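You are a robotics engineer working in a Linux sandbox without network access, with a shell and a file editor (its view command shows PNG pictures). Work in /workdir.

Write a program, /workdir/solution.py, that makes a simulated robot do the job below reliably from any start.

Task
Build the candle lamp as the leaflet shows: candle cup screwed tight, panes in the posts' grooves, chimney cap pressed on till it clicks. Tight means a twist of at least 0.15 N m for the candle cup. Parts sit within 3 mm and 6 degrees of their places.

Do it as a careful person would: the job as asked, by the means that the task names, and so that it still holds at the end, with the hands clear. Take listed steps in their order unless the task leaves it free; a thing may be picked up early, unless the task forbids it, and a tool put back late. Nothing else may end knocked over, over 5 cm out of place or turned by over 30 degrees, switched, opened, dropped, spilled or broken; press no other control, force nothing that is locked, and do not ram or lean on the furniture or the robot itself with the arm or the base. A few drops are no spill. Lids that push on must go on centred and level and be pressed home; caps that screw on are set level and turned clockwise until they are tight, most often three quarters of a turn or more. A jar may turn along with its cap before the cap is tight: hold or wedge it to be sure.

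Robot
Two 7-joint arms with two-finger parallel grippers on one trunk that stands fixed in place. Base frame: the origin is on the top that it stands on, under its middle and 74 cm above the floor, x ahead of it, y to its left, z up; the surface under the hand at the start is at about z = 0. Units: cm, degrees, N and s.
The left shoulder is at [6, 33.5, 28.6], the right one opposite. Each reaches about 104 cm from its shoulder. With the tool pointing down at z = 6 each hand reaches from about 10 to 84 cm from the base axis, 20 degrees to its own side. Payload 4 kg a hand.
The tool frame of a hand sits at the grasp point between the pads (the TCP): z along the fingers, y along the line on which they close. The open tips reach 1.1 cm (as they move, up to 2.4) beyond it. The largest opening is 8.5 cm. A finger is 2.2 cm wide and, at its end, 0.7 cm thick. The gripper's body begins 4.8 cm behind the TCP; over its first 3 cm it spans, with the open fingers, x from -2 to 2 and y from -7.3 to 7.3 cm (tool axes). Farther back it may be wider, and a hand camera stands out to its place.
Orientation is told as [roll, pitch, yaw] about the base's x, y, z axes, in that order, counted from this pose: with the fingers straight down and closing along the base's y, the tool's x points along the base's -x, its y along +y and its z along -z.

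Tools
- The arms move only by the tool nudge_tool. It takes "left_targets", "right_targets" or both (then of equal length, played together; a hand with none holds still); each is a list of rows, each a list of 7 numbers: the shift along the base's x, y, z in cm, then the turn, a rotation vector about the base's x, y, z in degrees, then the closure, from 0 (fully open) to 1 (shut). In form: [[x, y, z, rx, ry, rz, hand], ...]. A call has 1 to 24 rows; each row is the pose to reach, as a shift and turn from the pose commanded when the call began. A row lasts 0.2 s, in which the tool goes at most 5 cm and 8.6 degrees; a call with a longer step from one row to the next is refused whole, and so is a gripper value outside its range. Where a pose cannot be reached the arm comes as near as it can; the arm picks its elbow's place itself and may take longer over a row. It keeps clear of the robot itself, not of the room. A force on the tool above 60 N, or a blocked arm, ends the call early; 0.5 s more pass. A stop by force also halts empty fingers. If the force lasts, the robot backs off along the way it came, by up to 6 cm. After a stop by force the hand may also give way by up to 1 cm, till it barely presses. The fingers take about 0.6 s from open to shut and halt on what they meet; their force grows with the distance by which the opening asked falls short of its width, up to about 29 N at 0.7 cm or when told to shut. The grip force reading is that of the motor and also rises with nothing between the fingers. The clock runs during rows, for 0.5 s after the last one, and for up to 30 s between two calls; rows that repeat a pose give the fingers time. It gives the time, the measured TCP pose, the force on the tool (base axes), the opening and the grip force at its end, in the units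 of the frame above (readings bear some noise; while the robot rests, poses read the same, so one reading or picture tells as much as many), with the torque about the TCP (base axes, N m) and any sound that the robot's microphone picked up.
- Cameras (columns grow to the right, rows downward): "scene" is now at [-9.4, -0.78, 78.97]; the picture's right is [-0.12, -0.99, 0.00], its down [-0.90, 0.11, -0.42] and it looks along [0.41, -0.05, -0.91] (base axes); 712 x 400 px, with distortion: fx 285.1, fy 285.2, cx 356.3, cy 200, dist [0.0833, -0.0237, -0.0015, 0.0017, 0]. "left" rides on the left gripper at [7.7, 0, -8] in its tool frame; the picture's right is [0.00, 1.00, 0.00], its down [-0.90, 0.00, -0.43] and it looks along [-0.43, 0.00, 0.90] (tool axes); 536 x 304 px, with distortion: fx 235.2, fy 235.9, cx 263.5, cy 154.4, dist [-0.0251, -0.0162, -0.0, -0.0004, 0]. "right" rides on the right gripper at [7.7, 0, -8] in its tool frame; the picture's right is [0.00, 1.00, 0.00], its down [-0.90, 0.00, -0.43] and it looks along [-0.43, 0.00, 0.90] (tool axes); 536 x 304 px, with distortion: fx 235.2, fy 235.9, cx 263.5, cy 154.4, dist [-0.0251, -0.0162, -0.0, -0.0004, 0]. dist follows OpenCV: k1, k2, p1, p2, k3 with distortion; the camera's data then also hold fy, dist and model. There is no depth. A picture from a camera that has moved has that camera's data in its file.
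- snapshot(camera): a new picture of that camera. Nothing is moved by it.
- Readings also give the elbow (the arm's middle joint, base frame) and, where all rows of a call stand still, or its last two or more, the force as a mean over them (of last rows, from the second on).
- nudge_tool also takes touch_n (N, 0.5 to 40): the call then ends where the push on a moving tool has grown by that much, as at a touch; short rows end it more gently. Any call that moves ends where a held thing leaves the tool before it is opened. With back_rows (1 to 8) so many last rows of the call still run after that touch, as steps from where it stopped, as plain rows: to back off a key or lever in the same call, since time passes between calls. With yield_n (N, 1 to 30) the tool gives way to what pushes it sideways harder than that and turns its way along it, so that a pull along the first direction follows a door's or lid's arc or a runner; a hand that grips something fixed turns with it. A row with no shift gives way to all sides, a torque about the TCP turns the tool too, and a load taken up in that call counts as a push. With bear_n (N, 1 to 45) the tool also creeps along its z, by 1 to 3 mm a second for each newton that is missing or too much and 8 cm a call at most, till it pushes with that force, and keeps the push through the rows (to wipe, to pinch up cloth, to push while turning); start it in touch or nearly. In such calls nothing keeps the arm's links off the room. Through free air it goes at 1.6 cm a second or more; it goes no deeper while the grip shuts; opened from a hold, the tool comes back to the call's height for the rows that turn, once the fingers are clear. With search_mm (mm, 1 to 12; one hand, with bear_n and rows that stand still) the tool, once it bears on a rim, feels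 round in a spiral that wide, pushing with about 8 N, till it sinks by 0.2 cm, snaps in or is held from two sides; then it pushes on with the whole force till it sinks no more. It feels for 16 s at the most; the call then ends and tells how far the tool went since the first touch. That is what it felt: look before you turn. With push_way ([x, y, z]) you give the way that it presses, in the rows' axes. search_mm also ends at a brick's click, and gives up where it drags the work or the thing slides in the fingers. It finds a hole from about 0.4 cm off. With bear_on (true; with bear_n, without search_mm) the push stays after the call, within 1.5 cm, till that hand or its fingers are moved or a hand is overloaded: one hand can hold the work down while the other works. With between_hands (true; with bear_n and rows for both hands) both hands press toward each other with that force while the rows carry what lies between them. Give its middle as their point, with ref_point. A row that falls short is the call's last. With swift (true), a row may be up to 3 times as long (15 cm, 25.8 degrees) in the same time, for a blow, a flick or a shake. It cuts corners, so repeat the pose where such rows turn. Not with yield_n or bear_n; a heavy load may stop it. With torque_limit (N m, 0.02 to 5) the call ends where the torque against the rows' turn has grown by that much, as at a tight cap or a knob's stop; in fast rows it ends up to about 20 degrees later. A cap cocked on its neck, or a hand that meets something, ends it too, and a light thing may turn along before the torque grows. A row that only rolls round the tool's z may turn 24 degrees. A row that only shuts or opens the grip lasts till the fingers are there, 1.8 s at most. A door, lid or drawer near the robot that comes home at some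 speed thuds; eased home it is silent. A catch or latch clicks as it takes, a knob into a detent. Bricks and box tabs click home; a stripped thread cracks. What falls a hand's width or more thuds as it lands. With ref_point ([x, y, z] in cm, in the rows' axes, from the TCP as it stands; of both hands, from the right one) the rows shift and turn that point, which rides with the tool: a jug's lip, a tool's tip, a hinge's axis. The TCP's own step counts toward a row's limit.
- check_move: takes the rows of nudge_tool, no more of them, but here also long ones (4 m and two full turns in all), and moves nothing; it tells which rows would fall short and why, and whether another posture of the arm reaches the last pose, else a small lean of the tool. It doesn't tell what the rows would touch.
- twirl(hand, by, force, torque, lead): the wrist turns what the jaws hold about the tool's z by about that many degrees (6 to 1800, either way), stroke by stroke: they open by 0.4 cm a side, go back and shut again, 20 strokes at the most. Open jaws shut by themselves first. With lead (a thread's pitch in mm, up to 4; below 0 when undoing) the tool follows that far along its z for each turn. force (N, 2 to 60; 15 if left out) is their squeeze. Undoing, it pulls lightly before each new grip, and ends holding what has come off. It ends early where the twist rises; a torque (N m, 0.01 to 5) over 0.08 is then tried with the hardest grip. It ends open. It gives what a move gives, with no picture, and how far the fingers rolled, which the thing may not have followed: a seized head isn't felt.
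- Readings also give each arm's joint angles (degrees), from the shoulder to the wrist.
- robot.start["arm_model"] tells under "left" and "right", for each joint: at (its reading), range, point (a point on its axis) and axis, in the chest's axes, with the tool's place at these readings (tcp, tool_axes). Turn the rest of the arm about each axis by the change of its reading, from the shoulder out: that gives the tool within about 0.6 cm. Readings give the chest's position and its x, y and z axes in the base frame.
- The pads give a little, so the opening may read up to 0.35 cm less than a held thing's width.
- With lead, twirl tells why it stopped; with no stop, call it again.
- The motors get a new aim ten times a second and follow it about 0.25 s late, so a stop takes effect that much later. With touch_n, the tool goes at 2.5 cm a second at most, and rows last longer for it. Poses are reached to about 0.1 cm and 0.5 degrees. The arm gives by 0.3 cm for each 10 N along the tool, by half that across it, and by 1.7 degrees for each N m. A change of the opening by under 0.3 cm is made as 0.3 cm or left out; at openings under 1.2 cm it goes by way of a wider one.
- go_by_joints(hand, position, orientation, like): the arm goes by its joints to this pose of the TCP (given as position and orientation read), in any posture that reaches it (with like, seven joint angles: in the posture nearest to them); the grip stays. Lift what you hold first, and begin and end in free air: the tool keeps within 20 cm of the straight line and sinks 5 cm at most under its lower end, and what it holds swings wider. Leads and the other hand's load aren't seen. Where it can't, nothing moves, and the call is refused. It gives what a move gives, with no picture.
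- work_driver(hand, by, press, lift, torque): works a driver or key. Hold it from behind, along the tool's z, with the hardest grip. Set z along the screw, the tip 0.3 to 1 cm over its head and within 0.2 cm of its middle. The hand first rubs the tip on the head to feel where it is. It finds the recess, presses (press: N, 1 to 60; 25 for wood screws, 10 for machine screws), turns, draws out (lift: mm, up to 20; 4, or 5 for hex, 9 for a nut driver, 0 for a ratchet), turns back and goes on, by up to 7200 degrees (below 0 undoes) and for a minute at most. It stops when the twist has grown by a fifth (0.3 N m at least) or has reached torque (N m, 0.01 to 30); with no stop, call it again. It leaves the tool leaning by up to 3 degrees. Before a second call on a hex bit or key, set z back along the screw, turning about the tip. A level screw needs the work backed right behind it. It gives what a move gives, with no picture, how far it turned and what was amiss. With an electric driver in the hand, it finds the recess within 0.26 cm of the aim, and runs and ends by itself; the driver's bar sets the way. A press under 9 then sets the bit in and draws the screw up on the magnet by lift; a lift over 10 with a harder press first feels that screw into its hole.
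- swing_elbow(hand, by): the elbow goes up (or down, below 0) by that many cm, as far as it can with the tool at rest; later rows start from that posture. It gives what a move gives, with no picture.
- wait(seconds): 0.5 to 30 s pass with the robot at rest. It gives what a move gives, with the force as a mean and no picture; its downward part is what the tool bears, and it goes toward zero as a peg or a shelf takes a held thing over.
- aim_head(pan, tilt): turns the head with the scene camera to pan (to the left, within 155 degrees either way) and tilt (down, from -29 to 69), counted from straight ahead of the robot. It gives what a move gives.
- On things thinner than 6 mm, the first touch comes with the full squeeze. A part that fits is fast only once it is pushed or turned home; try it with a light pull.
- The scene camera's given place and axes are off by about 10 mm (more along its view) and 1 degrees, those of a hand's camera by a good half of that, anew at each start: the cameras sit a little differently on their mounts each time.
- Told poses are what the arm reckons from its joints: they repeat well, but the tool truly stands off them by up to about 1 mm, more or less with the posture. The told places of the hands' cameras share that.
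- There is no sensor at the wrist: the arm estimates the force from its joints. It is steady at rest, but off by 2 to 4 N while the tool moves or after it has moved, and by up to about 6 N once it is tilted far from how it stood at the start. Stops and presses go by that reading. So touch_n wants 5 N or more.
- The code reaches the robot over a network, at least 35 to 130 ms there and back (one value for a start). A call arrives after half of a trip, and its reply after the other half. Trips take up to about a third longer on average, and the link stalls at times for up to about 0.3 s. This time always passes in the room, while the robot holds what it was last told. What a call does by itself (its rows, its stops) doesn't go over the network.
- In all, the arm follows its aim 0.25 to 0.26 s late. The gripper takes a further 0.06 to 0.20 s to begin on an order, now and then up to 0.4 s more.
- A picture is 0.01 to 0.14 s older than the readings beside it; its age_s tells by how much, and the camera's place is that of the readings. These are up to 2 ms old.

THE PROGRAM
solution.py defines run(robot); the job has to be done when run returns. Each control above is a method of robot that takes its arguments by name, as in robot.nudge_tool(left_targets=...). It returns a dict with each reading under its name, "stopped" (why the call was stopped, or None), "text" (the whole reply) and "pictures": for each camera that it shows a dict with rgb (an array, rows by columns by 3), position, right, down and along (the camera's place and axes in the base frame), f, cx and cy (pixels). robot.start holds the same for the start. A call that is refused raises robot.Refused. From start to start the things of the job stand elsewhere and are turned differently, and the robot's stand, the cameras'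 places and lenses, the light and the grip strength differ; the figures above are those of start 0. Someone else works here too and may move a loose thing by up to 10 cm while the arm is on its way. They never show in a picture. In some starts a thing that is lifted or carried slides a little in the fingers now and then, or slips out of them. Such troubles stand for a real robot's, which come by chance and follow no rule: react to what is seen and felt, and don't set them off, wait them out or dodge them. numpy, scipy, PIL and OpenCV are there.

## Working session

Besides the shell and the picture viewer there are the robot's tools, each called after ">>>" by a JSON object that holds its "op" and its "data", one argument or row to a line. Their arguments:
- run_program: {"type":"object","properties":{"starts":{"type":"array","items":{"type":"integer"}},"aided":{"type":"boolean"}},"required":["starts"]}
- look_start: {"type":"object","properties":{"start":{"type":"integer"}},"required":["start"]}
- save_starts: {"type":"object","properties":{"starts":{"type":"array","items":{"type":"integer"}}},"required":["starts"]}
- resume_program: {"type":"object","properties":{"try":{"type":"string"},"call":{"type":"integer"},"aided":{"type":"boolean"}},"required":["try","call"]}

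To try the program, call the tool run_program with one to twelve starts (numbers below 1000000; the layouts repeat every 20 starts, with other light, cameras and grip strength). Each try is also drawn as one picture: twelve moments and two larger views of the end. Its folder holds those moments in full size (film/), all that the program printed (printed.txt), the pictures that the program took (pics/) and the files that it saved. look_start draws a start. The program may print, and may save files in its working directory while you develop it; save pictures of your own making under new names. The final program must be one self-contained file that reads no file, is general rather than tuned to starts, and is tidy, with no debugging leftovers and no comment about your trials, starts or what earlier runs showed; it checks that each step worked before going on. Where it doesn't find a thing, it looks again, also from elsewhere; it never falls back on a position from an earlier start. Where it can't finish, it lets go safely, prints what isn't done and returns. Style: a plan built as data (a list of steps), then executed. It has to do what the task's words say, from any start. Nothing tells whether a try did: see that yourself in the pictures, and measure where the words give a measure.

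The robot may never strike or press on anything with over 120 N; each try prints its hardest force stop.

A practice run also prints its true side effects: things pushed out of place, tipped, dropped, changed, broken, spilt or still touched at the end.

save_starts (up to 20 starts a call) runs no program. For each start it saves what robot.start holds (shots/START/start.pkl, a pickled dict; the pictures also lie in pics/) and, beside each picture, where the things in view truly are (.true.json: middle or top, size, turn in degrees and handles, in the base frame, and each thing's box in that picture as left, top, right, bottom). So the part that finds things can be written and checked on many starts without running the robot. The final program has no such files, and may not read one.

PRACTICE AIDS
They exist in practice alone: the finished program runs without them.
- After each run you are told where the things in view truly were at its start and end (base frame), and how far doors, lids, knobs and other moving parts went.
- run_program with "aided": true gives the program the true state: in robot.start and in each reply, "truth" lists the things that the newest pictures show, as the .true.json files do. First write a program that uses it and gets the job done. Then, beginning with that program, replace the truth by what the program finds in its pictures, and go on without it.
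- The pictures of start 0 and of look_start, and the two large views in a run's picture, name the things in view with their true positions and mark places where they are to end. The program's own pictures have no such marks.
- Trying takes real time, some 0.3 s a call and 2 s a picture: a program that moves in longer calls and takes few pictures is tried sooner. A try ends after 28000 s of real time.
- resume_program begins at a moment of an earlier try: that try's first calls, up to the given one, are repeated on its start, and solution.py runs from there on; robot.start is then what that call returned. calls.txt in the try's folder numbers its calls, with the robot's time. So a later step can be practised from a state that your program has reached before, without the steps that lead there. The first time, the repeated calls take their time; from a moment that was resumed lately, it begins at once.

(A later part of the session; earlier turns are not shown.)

>>> {"op": "run_program", "data": {
  "starts": [0,1,2,3,4,5,6,7,10,11,13,19],
  "aided": true
}}

```text
start 0: the program ran to its end; ended at 51 s after 31 calls; force stops 0; side effects: none; picture: runs/017_start0/film.png
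truly, at the start (base frame, cm): lamp foot middle [32.1, -9.1, 1.7], turned -107.0 degrees; drip dish middle [44.7, 4.2, 0.5], turned -7.0 degrees; lamp candle middle [44.1, -5.3, 2.5], turned -101.0 degrees; grooved post middle [21.2, 1.9, 8.2], turned 96.0 degrees; grooved post middle [25.8, 6.4, 8.2], turned -174.0 degrees; grooved post middle [31.1, 2.9, 8.2], turned 96.0 degrees; grooved post middle [35.7, 7.4, 8.2], turned 96.0 degrees; amber pane middle [25.0, -23.4, 6.9], turned -103.0 degrees; amber pane middle [30.1, -24.6, 6.9], turned -103.0 degrees; amber pane middle [34.7, -25.7, 6.9], turned -103.0 degrees; amber pane middle [39.6, -26.9, 6.9], turned -103.0 degrees; lamp top frame middle [8.2, -20.4, 0.6], turned -93.0 degrees; lamp roof middle [38.5, 17.8, 3.3], turned -92.0 degrees; candle cup middle [16.5, -11.2, 1.5], turned -1.0 degrees; chimney cap middle [11.7, 3.9, 1.1], turned 47.0 degrees; fondue fork middle [26.6, 25.2, 9.3], turned -90.0 degrees
truly, at the end (base frame, cm): lamp foot middle [32.1, -9.1, 1.7], turned -107.0 degrees; drip dish middle [44.7, 4.2, 0.5], turned -7.0 degrees; lamp candle middle [44.1, -5.3, 2.5], turned -101.0 degrees; grooved post middle [21.2, 1.9, 8.2], turned 96.0 degrees; grooved post middle [25.8, 6.4, 8.2], turned -174.0 degrees; grooved post middle [31.1, 2.9, 8.2], turned 96.0 degrees; grooved post middle [35.7, 7.4, 8.2], turned 96.0 degrees; amber pane middle [25.0, -23.4, 6.9], turned -103.0 degrees; amber pane middle [30.1, -24.6, 6.9], turned -103.0 degrees; amber pane middle [34.7, -25.7, 6.9], turned -103.0 degrees; amber pane middle [39.6, -26.9, 6.9], turned -103.0 degrees; lamp top frame middle [8.2, -20.4, 0.6], turned -93.0 degrees; lamp roof middle [38.5, 17.8, 3.3], turned -92.0 degrees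; candle cup middle [16.5, -11.2, 1.5], turned -1.0 degrees; chimney cap middle [11.7, 3.9, 1.1], turned 47.0 degrees; lamp leaflet middle [59.4, -8.0, 13.3], turned -90.0 degrees

start 1: the program ran to its end; ended at 71 s after 36 calls; force stops 0; side effects: none; picture: runs/017_start1/film.png
truly, at the start (base frame, cm): lamp foot middle [29.5, 0.6, 1.7], turned -90.0 degrees; drip dish middle [43.1, 9.2, 0.5], turned -94.0 degrees; lamp candle middle [42.7, 1.4, 2.5], turned 77.0 degrees; grooved post middle [18.2, 12.5, 8.2], turned 92.0 degrees; grooved post middle [23.1, 16.7, 8.2], turned -178.0 degrees; grooved post middle [28.2, 12.8, 8.2], turned 92.0 degrees; grooved post middle [33.1, 17.0, 8.2], turned 92.0 degrees; amber pane middle [23.9, -11.3, 6.9], turned -90.0 degrees; amber pane middle [29.1, -11.3, 6.9], turned -90.0 degrees; amber pane middle [33.9, -11.3, 6.9], turned -90.0 degrees; amber pane middle [38.9, -11.3, 6.9], turned -90.0 degrees; lamp top frame middle [9.3, -12.1, 0.6], turned 80.0 degrees; lamp roof middle [39.9, 27.6, 3.3], turned 179.0 degrees; candle cup middle [45.1, -9.6, 1.5], turned 118.0 degrees; chimney cap middle [12.9, -0.3, 1.1], turned -134.0 degrees; fondue leaflet middle [49.5, 58.0, 13.3], turned -90.0 degrees
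truly, at the end (base frame, cm): lamp foot middle [29.5, 0.6, 1.7], turned -90.0 degrees; drip dish middle [43.1, 9.2, 0.5], turned -94.0 degrees; lamp candle middle [42.7, 1.4, 2.5], turned 77.0 degrees; grooved post middle [18.2, 12.5, 8.2], turned 92.0 degrees; grooved post middle [23.1, 16.7, 8.2], turned -178.0 degrees; grooved post middle [28.2, 12.8, 8.2], turned 92.0 degrees; grooved post middle [33.1, 17.0, 8.2], turned 92.0 degrees; amber pane middle [23.9, -11.3, 6.9], turned -90.0 degrees; amber pane middle [29.1, -11.3, 6.9], turned -90.0 degrees; amber pane middle [33.9, -11.3, 6.9], turned -90.0 degrees; amber pane middle [38.9, -11.3, 6.9], turned -90.0 degrees; lamp top frame middle [9.3, -12.1, 0.6], turned 80.0 degrees; lamp roof middle [39.9, 27.6, 3.3], turned 179.0 degrees; candle cup middle [45.1, -9.6, 1.5], turned 118.0 degrees; chimney cap middle [12.9, -0.3, 1.1], turned -134.0 degrees; lamp leaflet middle [58.5, -0.9, 13.3], turned -90.0 degrees

start 2: the program ran to its end; ended at 73 s after 37 calls; force stops 0; side effects: none; picture: runs/017_start2/film.png
truly, at the start (base frame, cm): lamp foot middle [32.0, 2.4, 1.7], turned -177.0 degrees; drip dish middle [26.5, 27.6, 0.5], turned 12.0 degrees; lamp candle middle [45.3, 0.3, 2.5], turned -117.0 degrees; grooved post middle [21.0, 12.6, 8.2], turned 90.0 degrees; grooved post middle [26.0, 16.6, 8.2], turned 180.0 degrees; grooved post middle [31.0, 12.6, 8.2], turned 90.0 degrees; grooved post middle [36.0, 16.6, 8.2], turned 90.0 degrees; amber pane middle [29.6, -10.7, 6.9], turned -94.0 degrees; amber pane middle [34.8, -11.1, 6.9], turned -94.0 degrees; amber pane middle [39.5, -11.4, 6.9], turned -94.0 degrees; amber pane middle [44.5, -11.7, 6.9], turned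 -94.0 degrees; lamp top frame middle [14.0, -20.1, 0.6], turned 163.0 degrees; lamp roof middle [39.4, 27.4, 3.3], turned -85.0 degrees; candle cup middle [6.3, 9.5, 1.5], turned -135.0 degrees; chimney cap middle [12.7, 0.8, 1.1], turned 23.0 degrees; pane holder middle [37.2, -11.2, 1.4], turned -94.0 degrees
truly, at the end (base frame, cm): lamp foot middle [32.0, 2.4, 1.7], turned -177.0 degrees; drip dish middle [26.5, 27.6, 0.5], turned 12.0 degrees; lamp candle middle [45.3, 0.3, 2.5], turned -117.0 degrees; grooved post middle [21.0, 12.6, 8.2], turned 90.0 degrees; grooved post middle [26.0, 16.6, 8.2], turned 180.0 degrees; grooved post middle [31.0, 12.6, 8.2], turned 90.0 degrees; grooved post middle [36.0, 16.6, 8.2], turned 90.0 degrees; amber pane middle [29.6, -10.7, 6.9], turned -94.0 degrees; amber pane middle [34.8, -11.1, 6.9], turned -94.0 degrees; amber pane middle [39.5, -11.4, 6.9], turned -94.0 degrees; amber pane middle [44.5, -11.7, 6.9], turned -94.0 degrees; lamp top frame middle [14.0, -20.1, 0.6], turned 163.0 degrees; lamp roof middle [39.4, 27.4, 3.3], turned -85.0 degrees; candle cup middle [6.3, 9.5, 1.5], turned -135.0 degrees; chimney cap middle [12.7, 0.8, 1.1], turned 23.0 degrees; lamp leaflet middle [59.1, 6.2, 13.3], turned -89.0 degrees

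start 3: the program ran to its end; ended at 52 s after 31 calls; force stops 0; side effects: none; picture: runs/017_start3/film.png
truly, at the start (base frame, cm): lamp foot middle [29.5, -8.0, 1.7], turned -90.0 degrees; drip dish middle [41.3, -7.8, 0.5], turned 45.0 degrees; lamp candle middle [14.7, 7.8, 2.5], turned 40.0 degrees; grooved post middle [20.4, 1.6, 8.2], turned 92.0 degrees; grooved post middle [25.3, 5.7, 8.2], turned -178.0 degrees; grooved post middle [30.4, 1.9, 8.2], turned 92.0 degrees; grooved post middle [35.3, 6.0, 8.2], turned 92.0 degrees; amber pane middle [23.2, -22.4, 6.9], turned -93.0 degrees; amber pane middle [28.4, -22.6, 6.9], turned -93.0 degrees; amber pane middle [33.2, -22.9, 6.9], turned -93.0 degrees; amber pane middle [38.2, -23.1, 6.9], turned -93.0 degrees; lamp top frame middle [24.3, -36.0, 0.6], turned -176.0 degrees; lamp roof middle [49.3, 17.5, 3.3], turned -86.0 degrees; candle cup middle [14.6, -13.1, 1.5], turned 79.0 degrees; chimney cap middle [1.9, -15.2, 1.1], turned 82.0 degrees; lamp leaflet middle [57.4, -13.9, 13.3], turned -87.0 degrees
truly, at the end (base frame, cm): lamp foot middle [29.5, -8.0, 1.7], turned -90.0 degrees; drip dish middle [41.3, -7.8, 0.5], turned 45.0 degrees; lamp candle middle [14.7, 7.8, 2.5], turned 40.0 degrees; grooved post middle [20.4, 1.6, 8.2], turned 92.0 degrees; grooved post middle [25.3, 5.7, 8.2], turned -178.0 degrees; grooved post middle [30.4, 1.9, 8.2], turned 92.0 degrees; grooved post middle [35.3, 6.0, 8.2], turned 92.0 degrees; amber pane middle [23.2, -22.4, 6.9], turned -93.0 degrees; amber pane middle [28.4, -22.6, 6.9], turned -93.0 degrees; amber pane middle [33.2, -22.9, 6.9], turned -93.0 degrees; amber pane middle [38.2, -23.1, 6.9], turned -93.0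 degrees; lamp top frame middle [24.3, -36.0, 0.6], turned -176.0 degrees; lamp roof middle [49.3, 17.5, 3.3], turned -86.0 degrees; candle cup middle [14.6, -13.1, 1.5], turned 79.0 degrees; chimney cap middle [1.9, -15.2, 1.1], turned 82.0 degrees; lamp leaflet middle [57.4, -13.9, 13.3], turned -87.0 degrees

start 4: the program ran to its end; ended at 51 s after 31 calls; force stops 0; side effects: none; picture: runs/017_start4/film.png
truly, at the start (base frame, cm): lamp foot middle [26.9, -3.0, 1.7], turned -79.0 degrees; drip dish middle [17.7, 20.7, 0.5], turned 25.0 degrees; lamp candle middle [43.6, -6.3, 2.5], turned 71.0 degrees; grooved post middle [22.1, 8.9, 8.2], turned 90.0 degrees; grooved post middle [27.1, 13.0, 8.2], turned -180.0 degrees; grooved post middle [32.1, 9.0, 8.2], turned 90.0 degrees; grooved post middle [37.1, 13.0, 8.2], turned 90.0 degrees; amber pane middle [26.3, -23.5, 6.9], turned -66.0 degrees; amber pane middle [31.1, -21.4, 6.9], turned -66.0 degrees; amber pane middle [35.5, -19.5, 6.9], turned -66.0 degrees; amber pane middle [40.1, -17.5, 6.9], turned -66.0 degrees; lamp top frame middle [9.7, -15.4, 0.6], turned -50.0 degrees; lamp roof middle [38.5, 22.8, 3.3], turned -92.0 degrees; candle cup middle [44.3, 10.8, 1.5], turned 82.0 degrees; chimney cap middle [15.0, 1.2, 1.1], turned 4.0 degrees; fondue fork middle [26.6, 30.2, 9.3], turned -90.0 degrees
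truly, at the end (base frame, cm): lamp foot middle [26.9, -3.0, 1.7], turned -79.0 degrees; drip dish middle [17.7, 20.7, 0.5], turned 25.0 degrees; lamp candle middle [43.6, -6.3, 2.5], turned 71.0 degrees; grooved post middle [22.1, 8.9, 8.2], turned 90.0 degrees; grooved post middle [27.1, 13.0, 8.2], turned -180.0 degrees; grooved post middle [32.1, 9.0, 8.2], turned 90.0 degrees; grooved post middle [37.1, 13.0, 8.2], turned 90.0 degrees; amber pane middle [26.3, -23.5, 6.9], turned -66.0 degrees; amber pane middle [31.1, -21.4, 6.9], turned -66.0 degrees; amber pane middle [35.5, -19.5, 6.9], turned -66.0 degrees; amber pane middle [40.1, -17.5, 6.9], turned -66.0 degrees; lamp top frame middle [9.7, -15.4, 0.6], turned -50.0 degrees; lamp roof middle [38.5, 22.8, 3.3], turned -92.0 degrees; candle cup middle [44.3, 10.8, 1.5], turned 82.0 degrees; chimney cap middle [15.0, 1.2, 1.1], turned 4.0 degrees; lamp leaflet middle [59.2, 2.5, 13.3], turned -91.0 degrees

start 5: the program ran to its end; ended at 68 s after 36 calls; force stops 0; side effects: none; picture: runs/017_start5/film.png
truly, at the start (base frame, cm): lamp foot middle [32.2, 10.9, 1.7], turned -87.0 degrees; drip dish middle [22.0, 35.5, 0.5], turned -11.0 degrees; lamp candle middle [18.2, 7.2, 2.5], turned -175.0 degrees; grooved post middle [21.0, 22.6, 8.2], turned 90.0 degrees; grooved post middle [26.0, 26.6, 8.2], turned 180.0 degrees; grooved post middle [31.0, 22.6, 8.2], turned 90.0 degrees; grooved post middle [36.0, 26.6, 8.2], turned 90.0 degrees; amber pane middle [26.5, -1.3, 6.9], turned -94.0 degrees; amber pane middle [31.7, -1.6, 6.9], turned -94.0 degrees; amber pane middle [36.5, -1.9, 6.9], turned -94.0 degrees; amber pane middle [41.5, -2.2, 6.9], turned -94.0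 degrees; lamp top frame middle [13.8, -12.6, 0.6], turned 138.0 degrees; lamp roof middle [37.6, 37.3, 3.3], turned -97.0 degrees; candle cup middle [38.8, -13.8, 1.5], turned 15.0 degrees; chimney cap middle [18.3, 15.8, 1.1], turned -44.0 degrees; fondue leaflet middle [49.5, 68.0, 13.3], turned -90.0 degrees
truly, at the end (base frame, cm): lamp foot middle [32.2, 10.9, 1.7], turned -87.0 degrees; drip dish middle [22.0, 35.5, 0.5], turned -11.0 degrees; lamp candle middle [18.2, 7.2, 2.5], turned -175.0 degrees; grooved post middle [21.0, 22.6, 8.2], turned 90.0 degrees; grooved post middle [26.0, 26.6, 8.2], turned 180.0 degrees; grooved post middle [31.0, 22.6, 8.2], turned 90.0 degrees; grooved post middle [36.0, 26.6, 8.2], turned 90.0 degrees; amber pane middle [26.5, -1.3, 6.9], turned -94.0 degrees; amber pane middle [31.7, -1.6, 6.9], turned -94.0 degrees; amber pane middle [36.5, -1.9, 6.9], turned -94.0 degrees; amber pane middle [41.5, -2.2, 6.9], turned -94.0 degrees; lamp top frame middle [13.8, -12.6, 0.6], turned 138.0 degrees; lamp roof middle [37.6, 37.3, 3.3], turned -97.0 degrees; candle cup middle [38.8, -13.8, 1.5], turned 15.0 degrees; chimney cap middle [18.3, 15.8, 1.1], turned -44.0 degrees; lamp leaflet middle [58.8, 7.7, 13.3], turned -92.0 degrees

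start 6: the program ran to its end; ended at 42 s after 29 calls; force stops 0; side effects: none; picture: runs/017_start6/film.png
truly, at the start (base frame, cm): lamp foot middle [7.9, -13.5, 1.7], turned 91.0 degrees; drip dish middle [44.3, -1.0, 0.5], turned -63.0 degrees; lamp candle middle [41.9, 7.7, 2.5], turned 149.0 degrees; grooved post middle [21.0, 2.6, 8.2], turned 90.0 degrees; grooved post middle [26.0, 6.6, 8.2], turned 180.0 degrees; grooved post middle [31.0, 2.6, 8.2], turned 90.0 degrees; grooved post middle [36.0, 6.6, 8.2], turned 90.0 degrees; amber pane middle [25.0, -20.2, 6.9], turned -96.0 degrees; amber pane middle [30.2, -20.8, 6.9], turned -96.0 degrees; amber pane middle [35.0, -21.2, 6.9], turned -96.0 degrees; amber pane middle [39.9, -21.8, 6.9], turned -96.0 degrees; lamp top frame middle [20.4, -35.1, 0.6], turned -103.0 degrees; lamp roof middle [40.3, 18.3, 3.3], turned -88.0 degrees; candle cup middle [35.7, -5.2, 1.5], turned -167.0 degrees; chimney cap middle [19.8, -7.1, 1.1], turned -154.0 degrees; lamp leaflet middle [59.4, -8.0, 13.3], turned -90.0 degrees
truly, at the end (base frame, cm): lamp foot middle [7.9, -13.5, 1.7], turned 91.0 degrees; drip dish middle [44.3, -1.0, 0.5], turned -63.0 degrees; lamp candle middle [41.9, 7.7, 2.5], turned 149.0 degrees; grooved post middle [21.0, 2.6, 8.2], turned 90.0 degrees; grooved post middle [26.0, 6.6, 8.2], turned 180.0 degrees; grooved post middle [31.0, 2.6, 8.2], turned 90.0 degrees; grooved post middle [36.0, 6.6, 8.2], turned 90.0 degrees; amber pane middle [25.0, -20.2, 6.9], turned -96.0 degrees; amber pane middle [30.2, -20.8, 6.9], turned -96.0 degrees; amber pane middle [35.0, -21.2, 6.9], turned -96.0 degrees; amber pane middle [39.9, -21.8, 6.9], turned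 -96.0 degrees; lamp top frame middle [20.4, -35.1, 0.6], turned -103.0 degrees; lamp roof middle [40.3, 18.3, 3.3], turned -88.0 degrees; candle cup middle [35.7, -5.2, 1.5], turned -167.0 degrees; chimney cap middle [19.8, -7.1, 1.1], turned -154.0 degrees; lamp leaflet middle [59.4, -8.0, 13.3], turned -90.0 degrees

start 7: the program ran to its end; ended at 52 s after 31 calls; force stops 0; side effects: none; picture: runs/017_start7/film.png
truly, at the start (base frame, cm): lamp foot middle [26.3, -9.8, 1.7], turned -67.0 degrees; drip dish middle [39.0, -9.5, 0.5], turned 139.0 degrees; lamp candle middle [12.3, 7.1, 2.5], turned 36.0 degrees; grooved post middle [21.0, 2.6, 8.2], turned 90.0 degrees; grooved post middle [26.0, 6.6, 8.2], turned 180.0 degrees; grooved post middle [31.0, 2.6, 8.2], turned 90.0 degrees; grooved post middle [36.0, 6.6, 8.2], turned 90.0 degrees; amber pane middle [24.8, -25.8, 6.9], turned -82.0 degrees; amber pane middle [30.0, -25.1, 6.9], turned -82.0 degrees; amber pane middle [34.7, -24.4, 6.9], turned -82.0 degrees; amber pane middle [39.7, -23.8, 6.9], turned -82.0 degrees; lamp top frame middle [0.4, -15.8, 0.6], turned 16.0 degrees; lamp roof middle [39.5, 17.0, 3.3], turned 93.0 degrees; candle cup middle [14.7, -3.7, 1.5], turned 63.0 degrees; chimney cap middle [26.8, 17.6, 1.1], turned 96.0 degrees; lamp leaflet middle [59.3, -1.5, 13.3], turned -91.0 degrees
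truly, at the end (base frame, cm): lamp foot middle [26.3, -9.8, 1.7], turned -67.0 degrees; drip dish middle [39.0, -9.5, 0.5], turned 139.0 degrees; lamp candle middle [12.3, 7.1, 2.5], turned 36.0 degrees; grooved post middle [21.0, 2.6, 8.2], turned 90.0 degrees; grooved post middle [26.0, 6.6, 8.2], turned 180.0 degrees; grooved post middle [31.0, 2.6, 8.2], turned 90.0 degrees; grooved post middle [36.0, 6.6, 8.2], turned 90.0 degrees; amber pane middle [24.8, -25.8, 6.9], turned -82.0 degrees; amber pane middle [30.0, -25.1, 6.9], turned -82.0 degrees; amber pane middle [34.7, -24.4, 6.9], turned -82.0 degrees; amber pane middle [39.7, -23.8, 6.9], turned -82.0 degrees; lamp top frame middle [0.4, -15.8, 0.6], turned 16.0 degrees; lamp roof middle [39.5, 17.0, 3.3], turned 93.0 degrees; candle cup middle [14.7, -3.7, 1.5], turned 63.0 degrees; chimney cap middle [26.8, 17.6, 1.1], turned 96.0 degrees; lamp leaflet middle [59.3, -1.5, 13.3], turned -91.0 degrees

start 10: the program ran to its end; ended at 45 s after 27 calls; force stops 0; side effects: none; picture: runs/017_start10/film.png
truly, at the start (base frame, cm): lamp foot middle [29.9, -36.9, 1.7], turned -97.0 degrees; drip dish middle [40.8, -30.2, 0.5], turned -91.0 degrees; lamp candle middle [54.5, -11.6, 2.5], turned -148.0 degrees; grooved post middle [13.4, -26.6, 8.2], turned 93.0 degrees; grooved post middle [18.1, -22.4, 8.2], turned -177.0 degrees; grooved post middle [23.4, -26.1, 8.2], turned 93.0 degrees; grooved post middle [28.1, -21.8, 8.2], turned 93.0 degrees; amber pane middle [23.9, -51.3, 6.9], turned -90.0 degrees; amber pane middle [29.1, -51.3, 6.9], turned -90.0 degrees; amber pane middle [33.9, -51.3, 6.9], turned -90.0 degrees; amber pane middle [38.9, -51.3, 6.9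], turned -90.0 degrees; lamp top frame middle [10.9, -50.2, 0.6], turned 163.0 degrees; lamp roof middle [38.5, -12.2, 3.3], turned -92.0 degrees; candle cup middle [43.6, -37.3, 1.5], turned -148.0 degrees; chimney cap middle [25.1, -62.9, 1.1], turned -153.0 degrees; fondue leaflet middle [49.5, 18.0, 13.3], turned -90.0 degrees
truly, at the end (base frame, cm): lamp foot middle [29.9, -36.9, 1.7], turned -97.0 degrees; drip dish middle [40.8, -30.2, 0.5], turned -91.0 degrees; lamp candle middle [54.5, -11.6, 2.5], turned -148.0 degrees; grooved post middle [13.4, -26.6, 8.2], turned 93.0 degrees; grooved post middle [18.1, -22.4, 8.2], turned -177.0 degrees; grooved post middle [23.4, -26.1, 8.2], turned 93.0 degrees; grooved post middle [28.1, -21.8, 8.2], turned 93.0 degrees; amber pane middle [23.9, -51.3, 6.9], turned -90.0 degrees; amber pane middle [29.1, -51.3, 6.9], turned -90.0 degrees; amber pane middle [33.9, -51.3, 6.9], turned -90.0 degrees; amber pane middle [38.9, -51.3, 6.9], turned -90.0 degrees; lamp top frame middle [10.9, -50.2, 0.6], turned 163.0 degrees; lamp roof middle [38.5, -12.2, 3.3], turned -92.0 degrees; candle cup middle [43.6, -37.3, 1.5], turned -148.0 degrees; chimney cap middle [25.1, -62.9, 1.1], turned -153.0 degrees; lamp leaflet middle [57.8, -36.5, 13.3], turned -89.0 degrees

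start 11: the program ran to its end; ended at 46 s after 27 calls; force stops 0; side effects: none; picture: runs/017_start11/film.png
truly, at the start (base frame, cm): lamp foot middle [36.1, -38.9, 1.7], turned -8.0 degrees; drip dish middle [23.4, -39.4, 0.5], turned 61.0 degrees; lamp candle middle [27.0, -65.4, 2.5], turned 54.0 degrees; grooved post middle [25.5, -28.2, 8.2], turned 88.0 degrees; grooved post middle [30.6, -24.3, 8.2], turned 178.0 degrees; grooved post middle [35.5, -28.5, 8.2], turned 88.0 degrees; grooved post middle [40.6, -24.7, 8.2], turned 88.0 degrees; amber pane middle [24.4, -51.5, 6.9], turned -90.0 degrees; amber pane middle [29.6, -51.5, 6.9], turned -90.0 degrees; amber pane middle [34.4, -51.5, 6.9], turned -90.0 degrees; amber pane middle [39.4, -51.6, 6.9], turned -90.0 degrees; lamp top frame middle [10.0, -62.0, 0.6], turned -138.0 degrees; lamp roof middle [37.9, -14.1, 3.3], turned -89.0 degrees; candle cup middle [13.5, -24.1, 1.5], turned -22.0 degrees; chimney cap middle [15.0, -36.5, 1.1], turned -141.0 degrees; fondue fork middle [26.6, 0.8, 9.3], turned -90.0 degrees
truly, at the end (base frame, cm): lamp foot middle [36.1, -38.9, 1.7], turned -8.0 degrees; drip dish middle [23.4, -39.4, 0.5], turned 61.0 degrees; lamp candle middle [27.0, -65.4, 2.5], turned 54.0 degrees; grooved post middle [25.5, -28.2, 8.2], turned 88.0 degrees; grooved post middle [30.6, -24.3, 8.2], turned 178.0 degrees; grooved post middle [35.5, -28.5, 8.2], turned 88.0 degrees; grooved post middle [40.6, -24.7, 8.2], turned 88.0 degrees; amber pane middle [24.4, -51.5, 6.9], turned -90.0 degrees; amber pane middle [29.6, -51.5, 6.9], turned -90.0 degrees; amber pane middle [34.4, -51.5, 6.9], turned -90.0 degrees; amber pane middle [39.4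, -51.6, 6.9], turned -90.0 degrees; lamp top frame middle [10.0, -62.0, 0.6], turned -138.0 degrees; lamp roof middle [37.9, -14.1, 3.3], turned -89.0 degrees; candle cup middle [13.5, -24.1, 1.5], turned -22.0 degrees; chimney cap middle [15.0, -36.5, 1.1], turned -141.0 degrees; lamp leaflet middle [57.2, -30.4, 13.3], turned -92.0 degrees

start 13: the program ran to its end; ended at 45 s after 27 calls; force stops 0; side effects: none; picture: runs/017_start13/film.png
truly, at the start (base frame, cm): lamp foot middle [35.9, -37.6, 1.7], turned 85.0 degrees; drip dish middle [41.4, -23.9, 0.5], turned 87.0 degrees; lamp candle middle [37.4, -62.6, 2.5], turned -35.0 degrees; grooved post middle [18.9, -27.3, 8.2], turned 90.0 degrees; grooved post middle [23.8, -23.3, 8.2], turned -180.0 degrees; grooved post middle [28.9, -27.2, 8.2], turned 90.0 degrees; grooved post middle [33.8, -23.2, 8.2], turned 90.0 degrees; amber pane middle [23.9, -52.8, 6.9], turned -90.0 degrees; amber pane middle [29.1, -52.8, 6.9], turned -90.0 degrees; amber pane middle [33.9, -52.8, 6.9], turned -90.0 degrees; amber pane middle [38.9, -52.8, 6.9], turned -90.0 degrees; lamp top frame middle [11.1, -61.5, 0.6], turned -22.0 degrees; lamp roof middle [39.5, -12.4, 3.3], turned -86.0 degrees; candle cup middle [27.9, -14.9, 1.5], turned -144.0 degrees; carousel vane middle [44.3, -75.8, 2.9], turned 0.0 degrees; lamp leaflet middle [60.1, -41.0, 13.3], turned -90.0 degrees
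truly, at the end (base frame, cm): lamp foot middle [35.9, -37.6, 1.7], turned 85.0 degrees; drip dish middle [41.4, -23.9, 0.5], turned 87.0 degrees; lamp candle middle [37.4, -62.6, 2.5], turned -35.0 degrees; grooved post middle [18.9, -27.3, 8.2], turned 90.0 degrees; grooved post middle [23.8, -23.3, 8.2], turned -180.0 degrees; grooved post middle [28.9, -27.2, 8.2], turned 90.0 degrees; grooved post middle [33.8, -23.2, 8.2], turned 90.0 degrees; amber pane middle [23.9, -52.8, 6.9], turned -90.0 degrees; amber pane middle [29.1, -52.8, 6.9], turned -90.0 degrees; amber pane middle [33.9, -52.8, 6.9], turned -90.0 degrees; amber pane middle [38.9, -52.8, 6.9], turned -90.0 degrees; lamp top frame middle [11.1, -61.5, 0.6], turned -22.0 degrees; lamp roof middle [39.5, -12.4, 3.3], turned -86.0 degrees; candle cup middle [27.9, -14.9, 1.5], turned -144.0 degrees; lamp leaflet middle [60.1, -41.0, 13.3], turned -90.0 degrees; fondue fork middle [26.6, -4.8, 9.3], turned -90.0 degrees

start 19: the program ran to its end; ended at 46 s after 28 calls; force stops 0; side effects: none; picture: runs/017_start19/film.png
truly, at the start (base frame, cm): lamp foot middle [29.3, 40.9, 1.7], turned -92.0 degrees; drip dish middle [44.8, 55.3, 0.5], turned 128.0 degrees; lamp candle middle [43.9, 36.1, 2.5], turned -53.0 degrees; grooved post middle [22.7, 53.8, 8.2], turned 90.0 degrees; grooved post middle [27.7, 57.8, 8.2], turned -180.0 degrees; grooved post middle [32.7, 53.8, 8.2], turned 90.0 degrees; grooved post middle [37.7, 57.8, 8.2], turned 90.0 degrees; amber pane middle [23.9, 28.7, 6.9], turned -90.0 degrees; amber pane middle [29.1, 28.7, 6.9], turned -90.0 degrees; amber pane middle [33.9, 28.7, 6.9], turned -90.0 degrees; amber pane middle [38.9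, 28.7, 6.9], turned -90.0 degrees; lamp top frame middle [7.0, 19.2, 0.6], turned -169.0 degrees; lamp roof middle [38.5, 68.1, 3.3], turned -90.0 degrees; candle cup middle [40.6, 44.8, 1.5], turned 15.0 degrees; chimney cap middle [10.2, 42.8, 1.1], turned 5.0 degrees; carousel vane middle [44.4, 4.2, 2.9], turned 0.0 degrees
truly, at the end (base frame, cm): lamp foot middle [29.3, 40.9, 1.7], turned -92.0 degrees; drip dish middle [44.8, 55.3, 0.5], turned 128.0 degrees; lamp candle middle [43.9, 36.1, 2.5], turned -53.0 degrees; grooved post middle [22.7, 53.8, 8.2], turned 90.0 degrees; grooved post middle [27.7, 57.8, 8.2], turned -180.0 degrees; grooved post middle [32.7, 53.8, 8.2], turned 90.0 degrees; grooved post middle [37.7, 57.8, 8.2], turned 90.0 degrees; amber pane middle [23.9, 28.7, 6.9], turned -90.0 degrees; amber pane middle [29.1, 28.7, 6.9], turned -90.0 degrees; amber pane middle [33.9, 28.7, 6.9], turned -90.0 degrees; amber pane middle [38.9, 28.7, 6.9], turned -90.0 degrees; lamp top frame middle [7.0, 19.2, 0.6], turned -169.0 degrees; lamp roof middle [38.5, 68.1, 3.3], turned -90.0 degrees; candle cup middle [40.6, 44.8, 1.5], turned 15.0 degrees; carousel vane middle [44.4, 4.2, 2.9], turned 0.0 degrees; carousel vane middle [44.3, -2.1, 2.9], turned 0.0 degrees
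```

```bash
cd /workdir; grep -l "\[" runs/017*/out.txt | wc -l; grep -E "short|stop|jump" runs/017*/out.txt; du -sh runs; df -h . | tail -1
```

```text
12
runs/017_start1/out.txt:   [short] 32 right row 7 (row 7: joint 1 at its end (1 is at the shoulder); short by 1.3 cm and 4.0 degrees)
runs/017_start1/out.txt:   [jump] 34 right [43.   -2.28 30.  ]
runs/017_start2/out.txt:   [jump] 4 left [29.    1.69 30.  ]
runs/017_start2/out.txt:   [short] 33 right row 7 (row 7: joint 1 at its end (1 is at the shoulder); short by 1.3 cm and 4.0 degrees)
runs/017_start2/out.txt:   [jump] 35 right [43.   -2.31 30.  ]
runs/017_start5/out.txt:   [short] 32 right row 4 (row 4: joint 1 at its end (1 is at the shoulder); short by 0.9 cm and 2.0 degrees)
runs/017_start5/out.txt:   [jump] 34 right [43.    7.42 30.  ]
384M	runs
/dev/vda        252G  1.9G   80G   3% /
```

```bash
cd /workdir; ls; ls src dev; cat src/a_geom.py; cat src/c_arm.py
```

```text
dev
pics
runs
shots
show.py
solution.py
src
start0
dev:
arm2.py
base.py
ex1.py
ex2.py
ex3.py
ex4.py
g1.py
g2.py
g3.py
g4.py
g5.py
hlp.py
kin.py
lay.py
mont.py
rec.py
s1.py
t1.py
t2.py
t3.py
t4.py
t5.py
t6.py
t7.py
views1.pkl
vis0.py

src:
a_geom.py
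c_arm.py
d_space.py
"""Builds the candle lamp: dish, cup, candle, posts, panes, top frame, roof and chimney cap.

Lengths are in cm and angles in degrees. A pose is a 4 x 4 matrix in the robot's base frame.
"""
from dataclasses import dataclass, field

import cv2
import numpy as np
from scipy.optimize import linear_sum_assignment
from scipy.spatial.transform import Rotation


class Trouble(Exception):
    """A step did not go as planned."""


# ---------------------------------------------------------------- poses

def pose(x=0.0, y=0.0, z=0.0, yaw=0.0, pitch=0.0, roll=0.0):
    """The pose, or array of poses, with this place and these turns about z, y and x."""
    x, y, z, yaw, pitch, roll = np.broadcast_arrays(x, y, z, yaw, pitch, roll)
    angles = np.stack([yaw, pitch, roll], -1).reshape(-1, 3)
    out = np.zeros(x.shape + (4, 4))
    out[..., :3, :3] = Rotation.from_euler('ZYX', angles, degrees=True).as_matrix().reshape(x.shape + (3, 3))
    out[..., :, 3] = np.stack([x, y, z, np.ones(x.shape)], -1)
    return out


def unpose(T):
    """x, y, z, yaw, pitch and roll of a pose."""
    return np.r_[T[:3, 3], Rotation.from_matrix(T[:3, :3]).as_euler('ZYX', degrees=True)]


def shifted(T, dx=0.0, dy=0.0, dz=0.0):
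    return pose(dx, dy, dz) @ T


def carry(T, points):
    """Points given in the frame T (or in each of several), in the frame that T is given in."""
    return points @ np.swapaxes(T[..., :3, :3], -1, -2) + T[..., None, :3, 3]


def wrap(angle, period=360.0):
    return (angle + period / 2) % period - period / 2


def norm(v):
    return np.linalg.norm(v, axis=-1)


def unit(v):
    return v / np.maximum(norm(v), 1e-9)[..., None]


def turn_between(A, B):
    return Rotation.from_matrix(B[:3, :3] @ A[:3, :3].T).as_rotvec(degrees=True)


def tilt_of(T):
    return np.degrees(np.arccos(np.clip(T[2, 2], -1, 1)))


inv = np.linalg.inv
DOWN = np.diag([-1.0, 1.0, -1.0, 1.0])      # the tool's axes with the fingers straight down


# ---------------------------------------------------------------- the arms

SHOULDER = {'left': np.array([6.0, 33.5, 28.6]), 'right': np.array([6.0, -33.5, 28.6])}
UPPER_ARM, FOREARM, HAND = 42.08, 31.43, 30.95
JOINT_LIMITS = np.array([[-175, 175], [-126, 126], [-175, 175], [2, 145], [-175, 175], [-117, 117], [-175, 175]])
FULL_OPENING = 8.5


def posture(side, T, swivel=8.0):
    """Joint angles, elbow and wrist for tool poses, with the elbow up and swung a little outward."""
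    mirror = np.array([1.0, -1.0 if side == 'left' else 1.0, 1.0])
    R = T[..., :3, :3] * mirror[:, None] * mirror
    reach = T[..., :3, 3] * mirror - HAND * R[..., 2] - SHOULDER['right']
    span = norm(reach)[..., None]
    q4 = np.degrees(np.arccos(np.clip((span[..., 0] ** 2 - UPPER_ARM ** 2 - FOREARM ** 2)
                                      / (2 * UPPER_ARM * FOREARM), -1, 1)))
    ahead = reach / span
    up = unit([0, 0, 1.0] - ahead[..., 2:] * ahead)
    along = np.minimum((span ** 2 + UPPER_ARM ** 2 - FOREARM ** 2) / (2 * span), UPPER_ARM)
    swing = np.cos(np.radians(swivel)) * up + np.sin(np.radians(swivel)) * np.cross(ahead, up)
    elbow = along * ahead + np.sqrt(UPPER_ARM ** 2 - along ** 2) * swing
    q1 = np.degrees(np.arctan2(elbow[..., 1], elbow[..., 0]))
    q2 = np.degrees(np.arccos(np.clip(elbow[..., 2] / UPPER_ARM, -1, 1)))
    backward = np.abs(wrap(q1 - np.degrees(np.arctan2(reach[..., 1], reach[..., 0])))) > 100
    q1, q2 = np.where(backward, wrap(q1 + 180), q1), np.where(backward, -q2, q2)
    upper = pose(yaw=q1, pitch=q2)[..., :3, :3]
    fore = np.einsum('...ij,...i->...j', upper, reach - elbow)
    q3 = -np.degrees(np.arctan2(fore[..., 1], fore[..., 0]))
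    W = np.swapaxes(upper @ pose(yaw=-q3, pitch=q4)[..., :3, :3], -1, -2) @ R * [-1, -1, 1]
    q5 = -np.degrees(np.arctan2(W[..., 1, 2], W[..., 0, 2]))
    q6 = np.degrees(np.arccos(np.clip(W[..., 2, 2], -1, 1)))
    q7 = -np.degrees(np.arctan2(W[..., 2, 1], -W[..., 2, 0]))
    return (np.stack([q1, q2, q3, q4, q5, q6, q7], -1),
            (elbow + SHOULDER['right']) * mirror, (reach + SHOULDER['right']) * mirror)


def joint_slack(side, T):
    """How much of a comfortable distance from its limits the tightest joint keeps: 1 is all, below 0 none."""
    q = posture(side, T)[0]
    low = np.array([-165, -115, -165, 14, -125, 12, -166])
    high = np.array([165, 115, 165, 143.5, 125, 114, 166])
    ease = np.array([20, 15, 20, 16, 40, 20, 25])
    ease_high = np.array([20, 15, 20, 5, 40, 10, 25])
    return np.minimum(np.minimum((q - low) / ease, (high - q) / ease_high).min(-1), 1.0)


def links(side, T):
    """Points along the forearm and the hand for tool poses."""
    _, elbow, wrist = posture(side, T)
    share = np.linspace(0, 1, 5)[:, None]
    elbow, wrist, tcp = elbow[..., None, :], wrist[..., None, :], T[..., None, :3, 3]
    return np.concatenate([elbow + share * (wrist - elbow), wrist + share[1:] * (tcp - wrist)], -2)


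def tip_length(opening):
    """How far the finger tips stand beyond the TCP."""
    return -3.27 + np.sqrt(5.712 ** 2 - (opening / 2 - 0.49) ** 2)


def between(A, B, step=4.8, turn=8.3, yaw_laps=0):
    """Poses from A (left out) to B in even steps; yaw_laps adds whole turns about the vertical."""
    a, b = unpose(A @ DOWN), unpose(B @ DOWN)
    change = np.r_[b[:3] - a[:3], wrap(b[3:] - a[3:]) + [360 * yaw_laps, 0, 0]]
    count = max(1, int(np.ceil(max(norm(change[:3]) / step, norm(change[3:]) / turn) - 1e-6)))
    return list(pose(*(a + np.arange(1, count + 1)[:, None] / count * change).T) @ DOWN)


class Arm:
    """One arm: its readings, the pose last commanded, and what it holds."""

    def __init__(self, robot, side):
        self.robot, self.side = robot, side
        self.held = None                        # the part in the fingers
        self.grasp = None                       # its pose in the tool frame
        self.camera_error = np.zeros(6)
        self.sounds = []
        self.read(robot.start)
        self.aim = self.at.copy()
        self.opening = self.width

    def read(self, reply):
        roll, pitch, yaw = reply[self.side + '_orientation']
        self.at = pose(*reply[self.side + '_position'], yaw, pitch, roll) @ DOWN
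        self.width = reply[self.side + '_grip_width']
        self.force = np.array(reply[self.side + '_contact_force'], float)
        self.joints = np.array(reply[self.side + '_joint angles'], float)
        if reply.get('heard'):
            self.sounds.append(str(reply['heard']))

    def play(self, poses, **options):
        """Runs through the poses, one a row. Gives None, or 'touch', 'short' or 'stop' if it ended early."""
        poses = list(poses)
        closure = float(np.clip(1 - self.opening / FULL_OPENING, 0, 1))
        while poses:
            rows, turned, last = [], 0.0, self.aim
            for T in poses[:24]:
                turned += norm(turn_between(last, T))
                if turned > 175:
                    break
                rows.append([*map(float, np.r_[T[:3, 3] - self.aim[:3, 3], turn_between(self.aim, T)]), closure])
                last = T
            reply = self.robot.nudge_tool(**{self.side + '_targets': rows}, **options)
            self.read(reply)
            if reply['stopped'] and "on the row's line" in reply['stopped']:
                way = last[:3, 3] - self.aim[:3, 3]
                got = (self.at[:3, 3] - self.aim[:3, 3]) @ way / max(way @ way, 1e-9)
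                self.aim = shifted(self.aim, *(got * way))
                return 'touch'
            if reply['stopped'] or any('out of reach' in key for key in reply):
                self.aim = self.at.copy()
                return 'stop' if reply['stopped'] else 'short'
            self.aim, poses = last, poses[len(rows):]
        return None

    def move(self, T, step=4.8, settle=0, **options):
        return self.play(between(self.aim, T, step) + [T] * settle, **options)

    def rise(self, dz, step=4.8, **options):
        return self.move(shifted(self.aim, dz=dz), step, **options)

    def grip(self, opening):
        self.opening = opening
        return self.play([self.aim])

    def jump(self, T):
        """Goes by the joints, which also gives the arm its usual posture."""
        x, y, z, yaw, pitch, roll = map(float, unpose(T @ DOWN))
        try:
            reply = self.robot.go_by_joints(hand=self.side, position=[x, y, z], orientation=[roll, pitch, yaw],
                                            like=[float(q) for q in posture(self.side, T)[0]])
        except self.robot.Refused:
            return False
        self.read(reply)
        arrived = not reply['stopped'] and norm(self.at[:3, 3] - T[:3, 3]) < 0.4
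        self.aim = T.copy() if arrived else self.at.copy()
        return arrived
```

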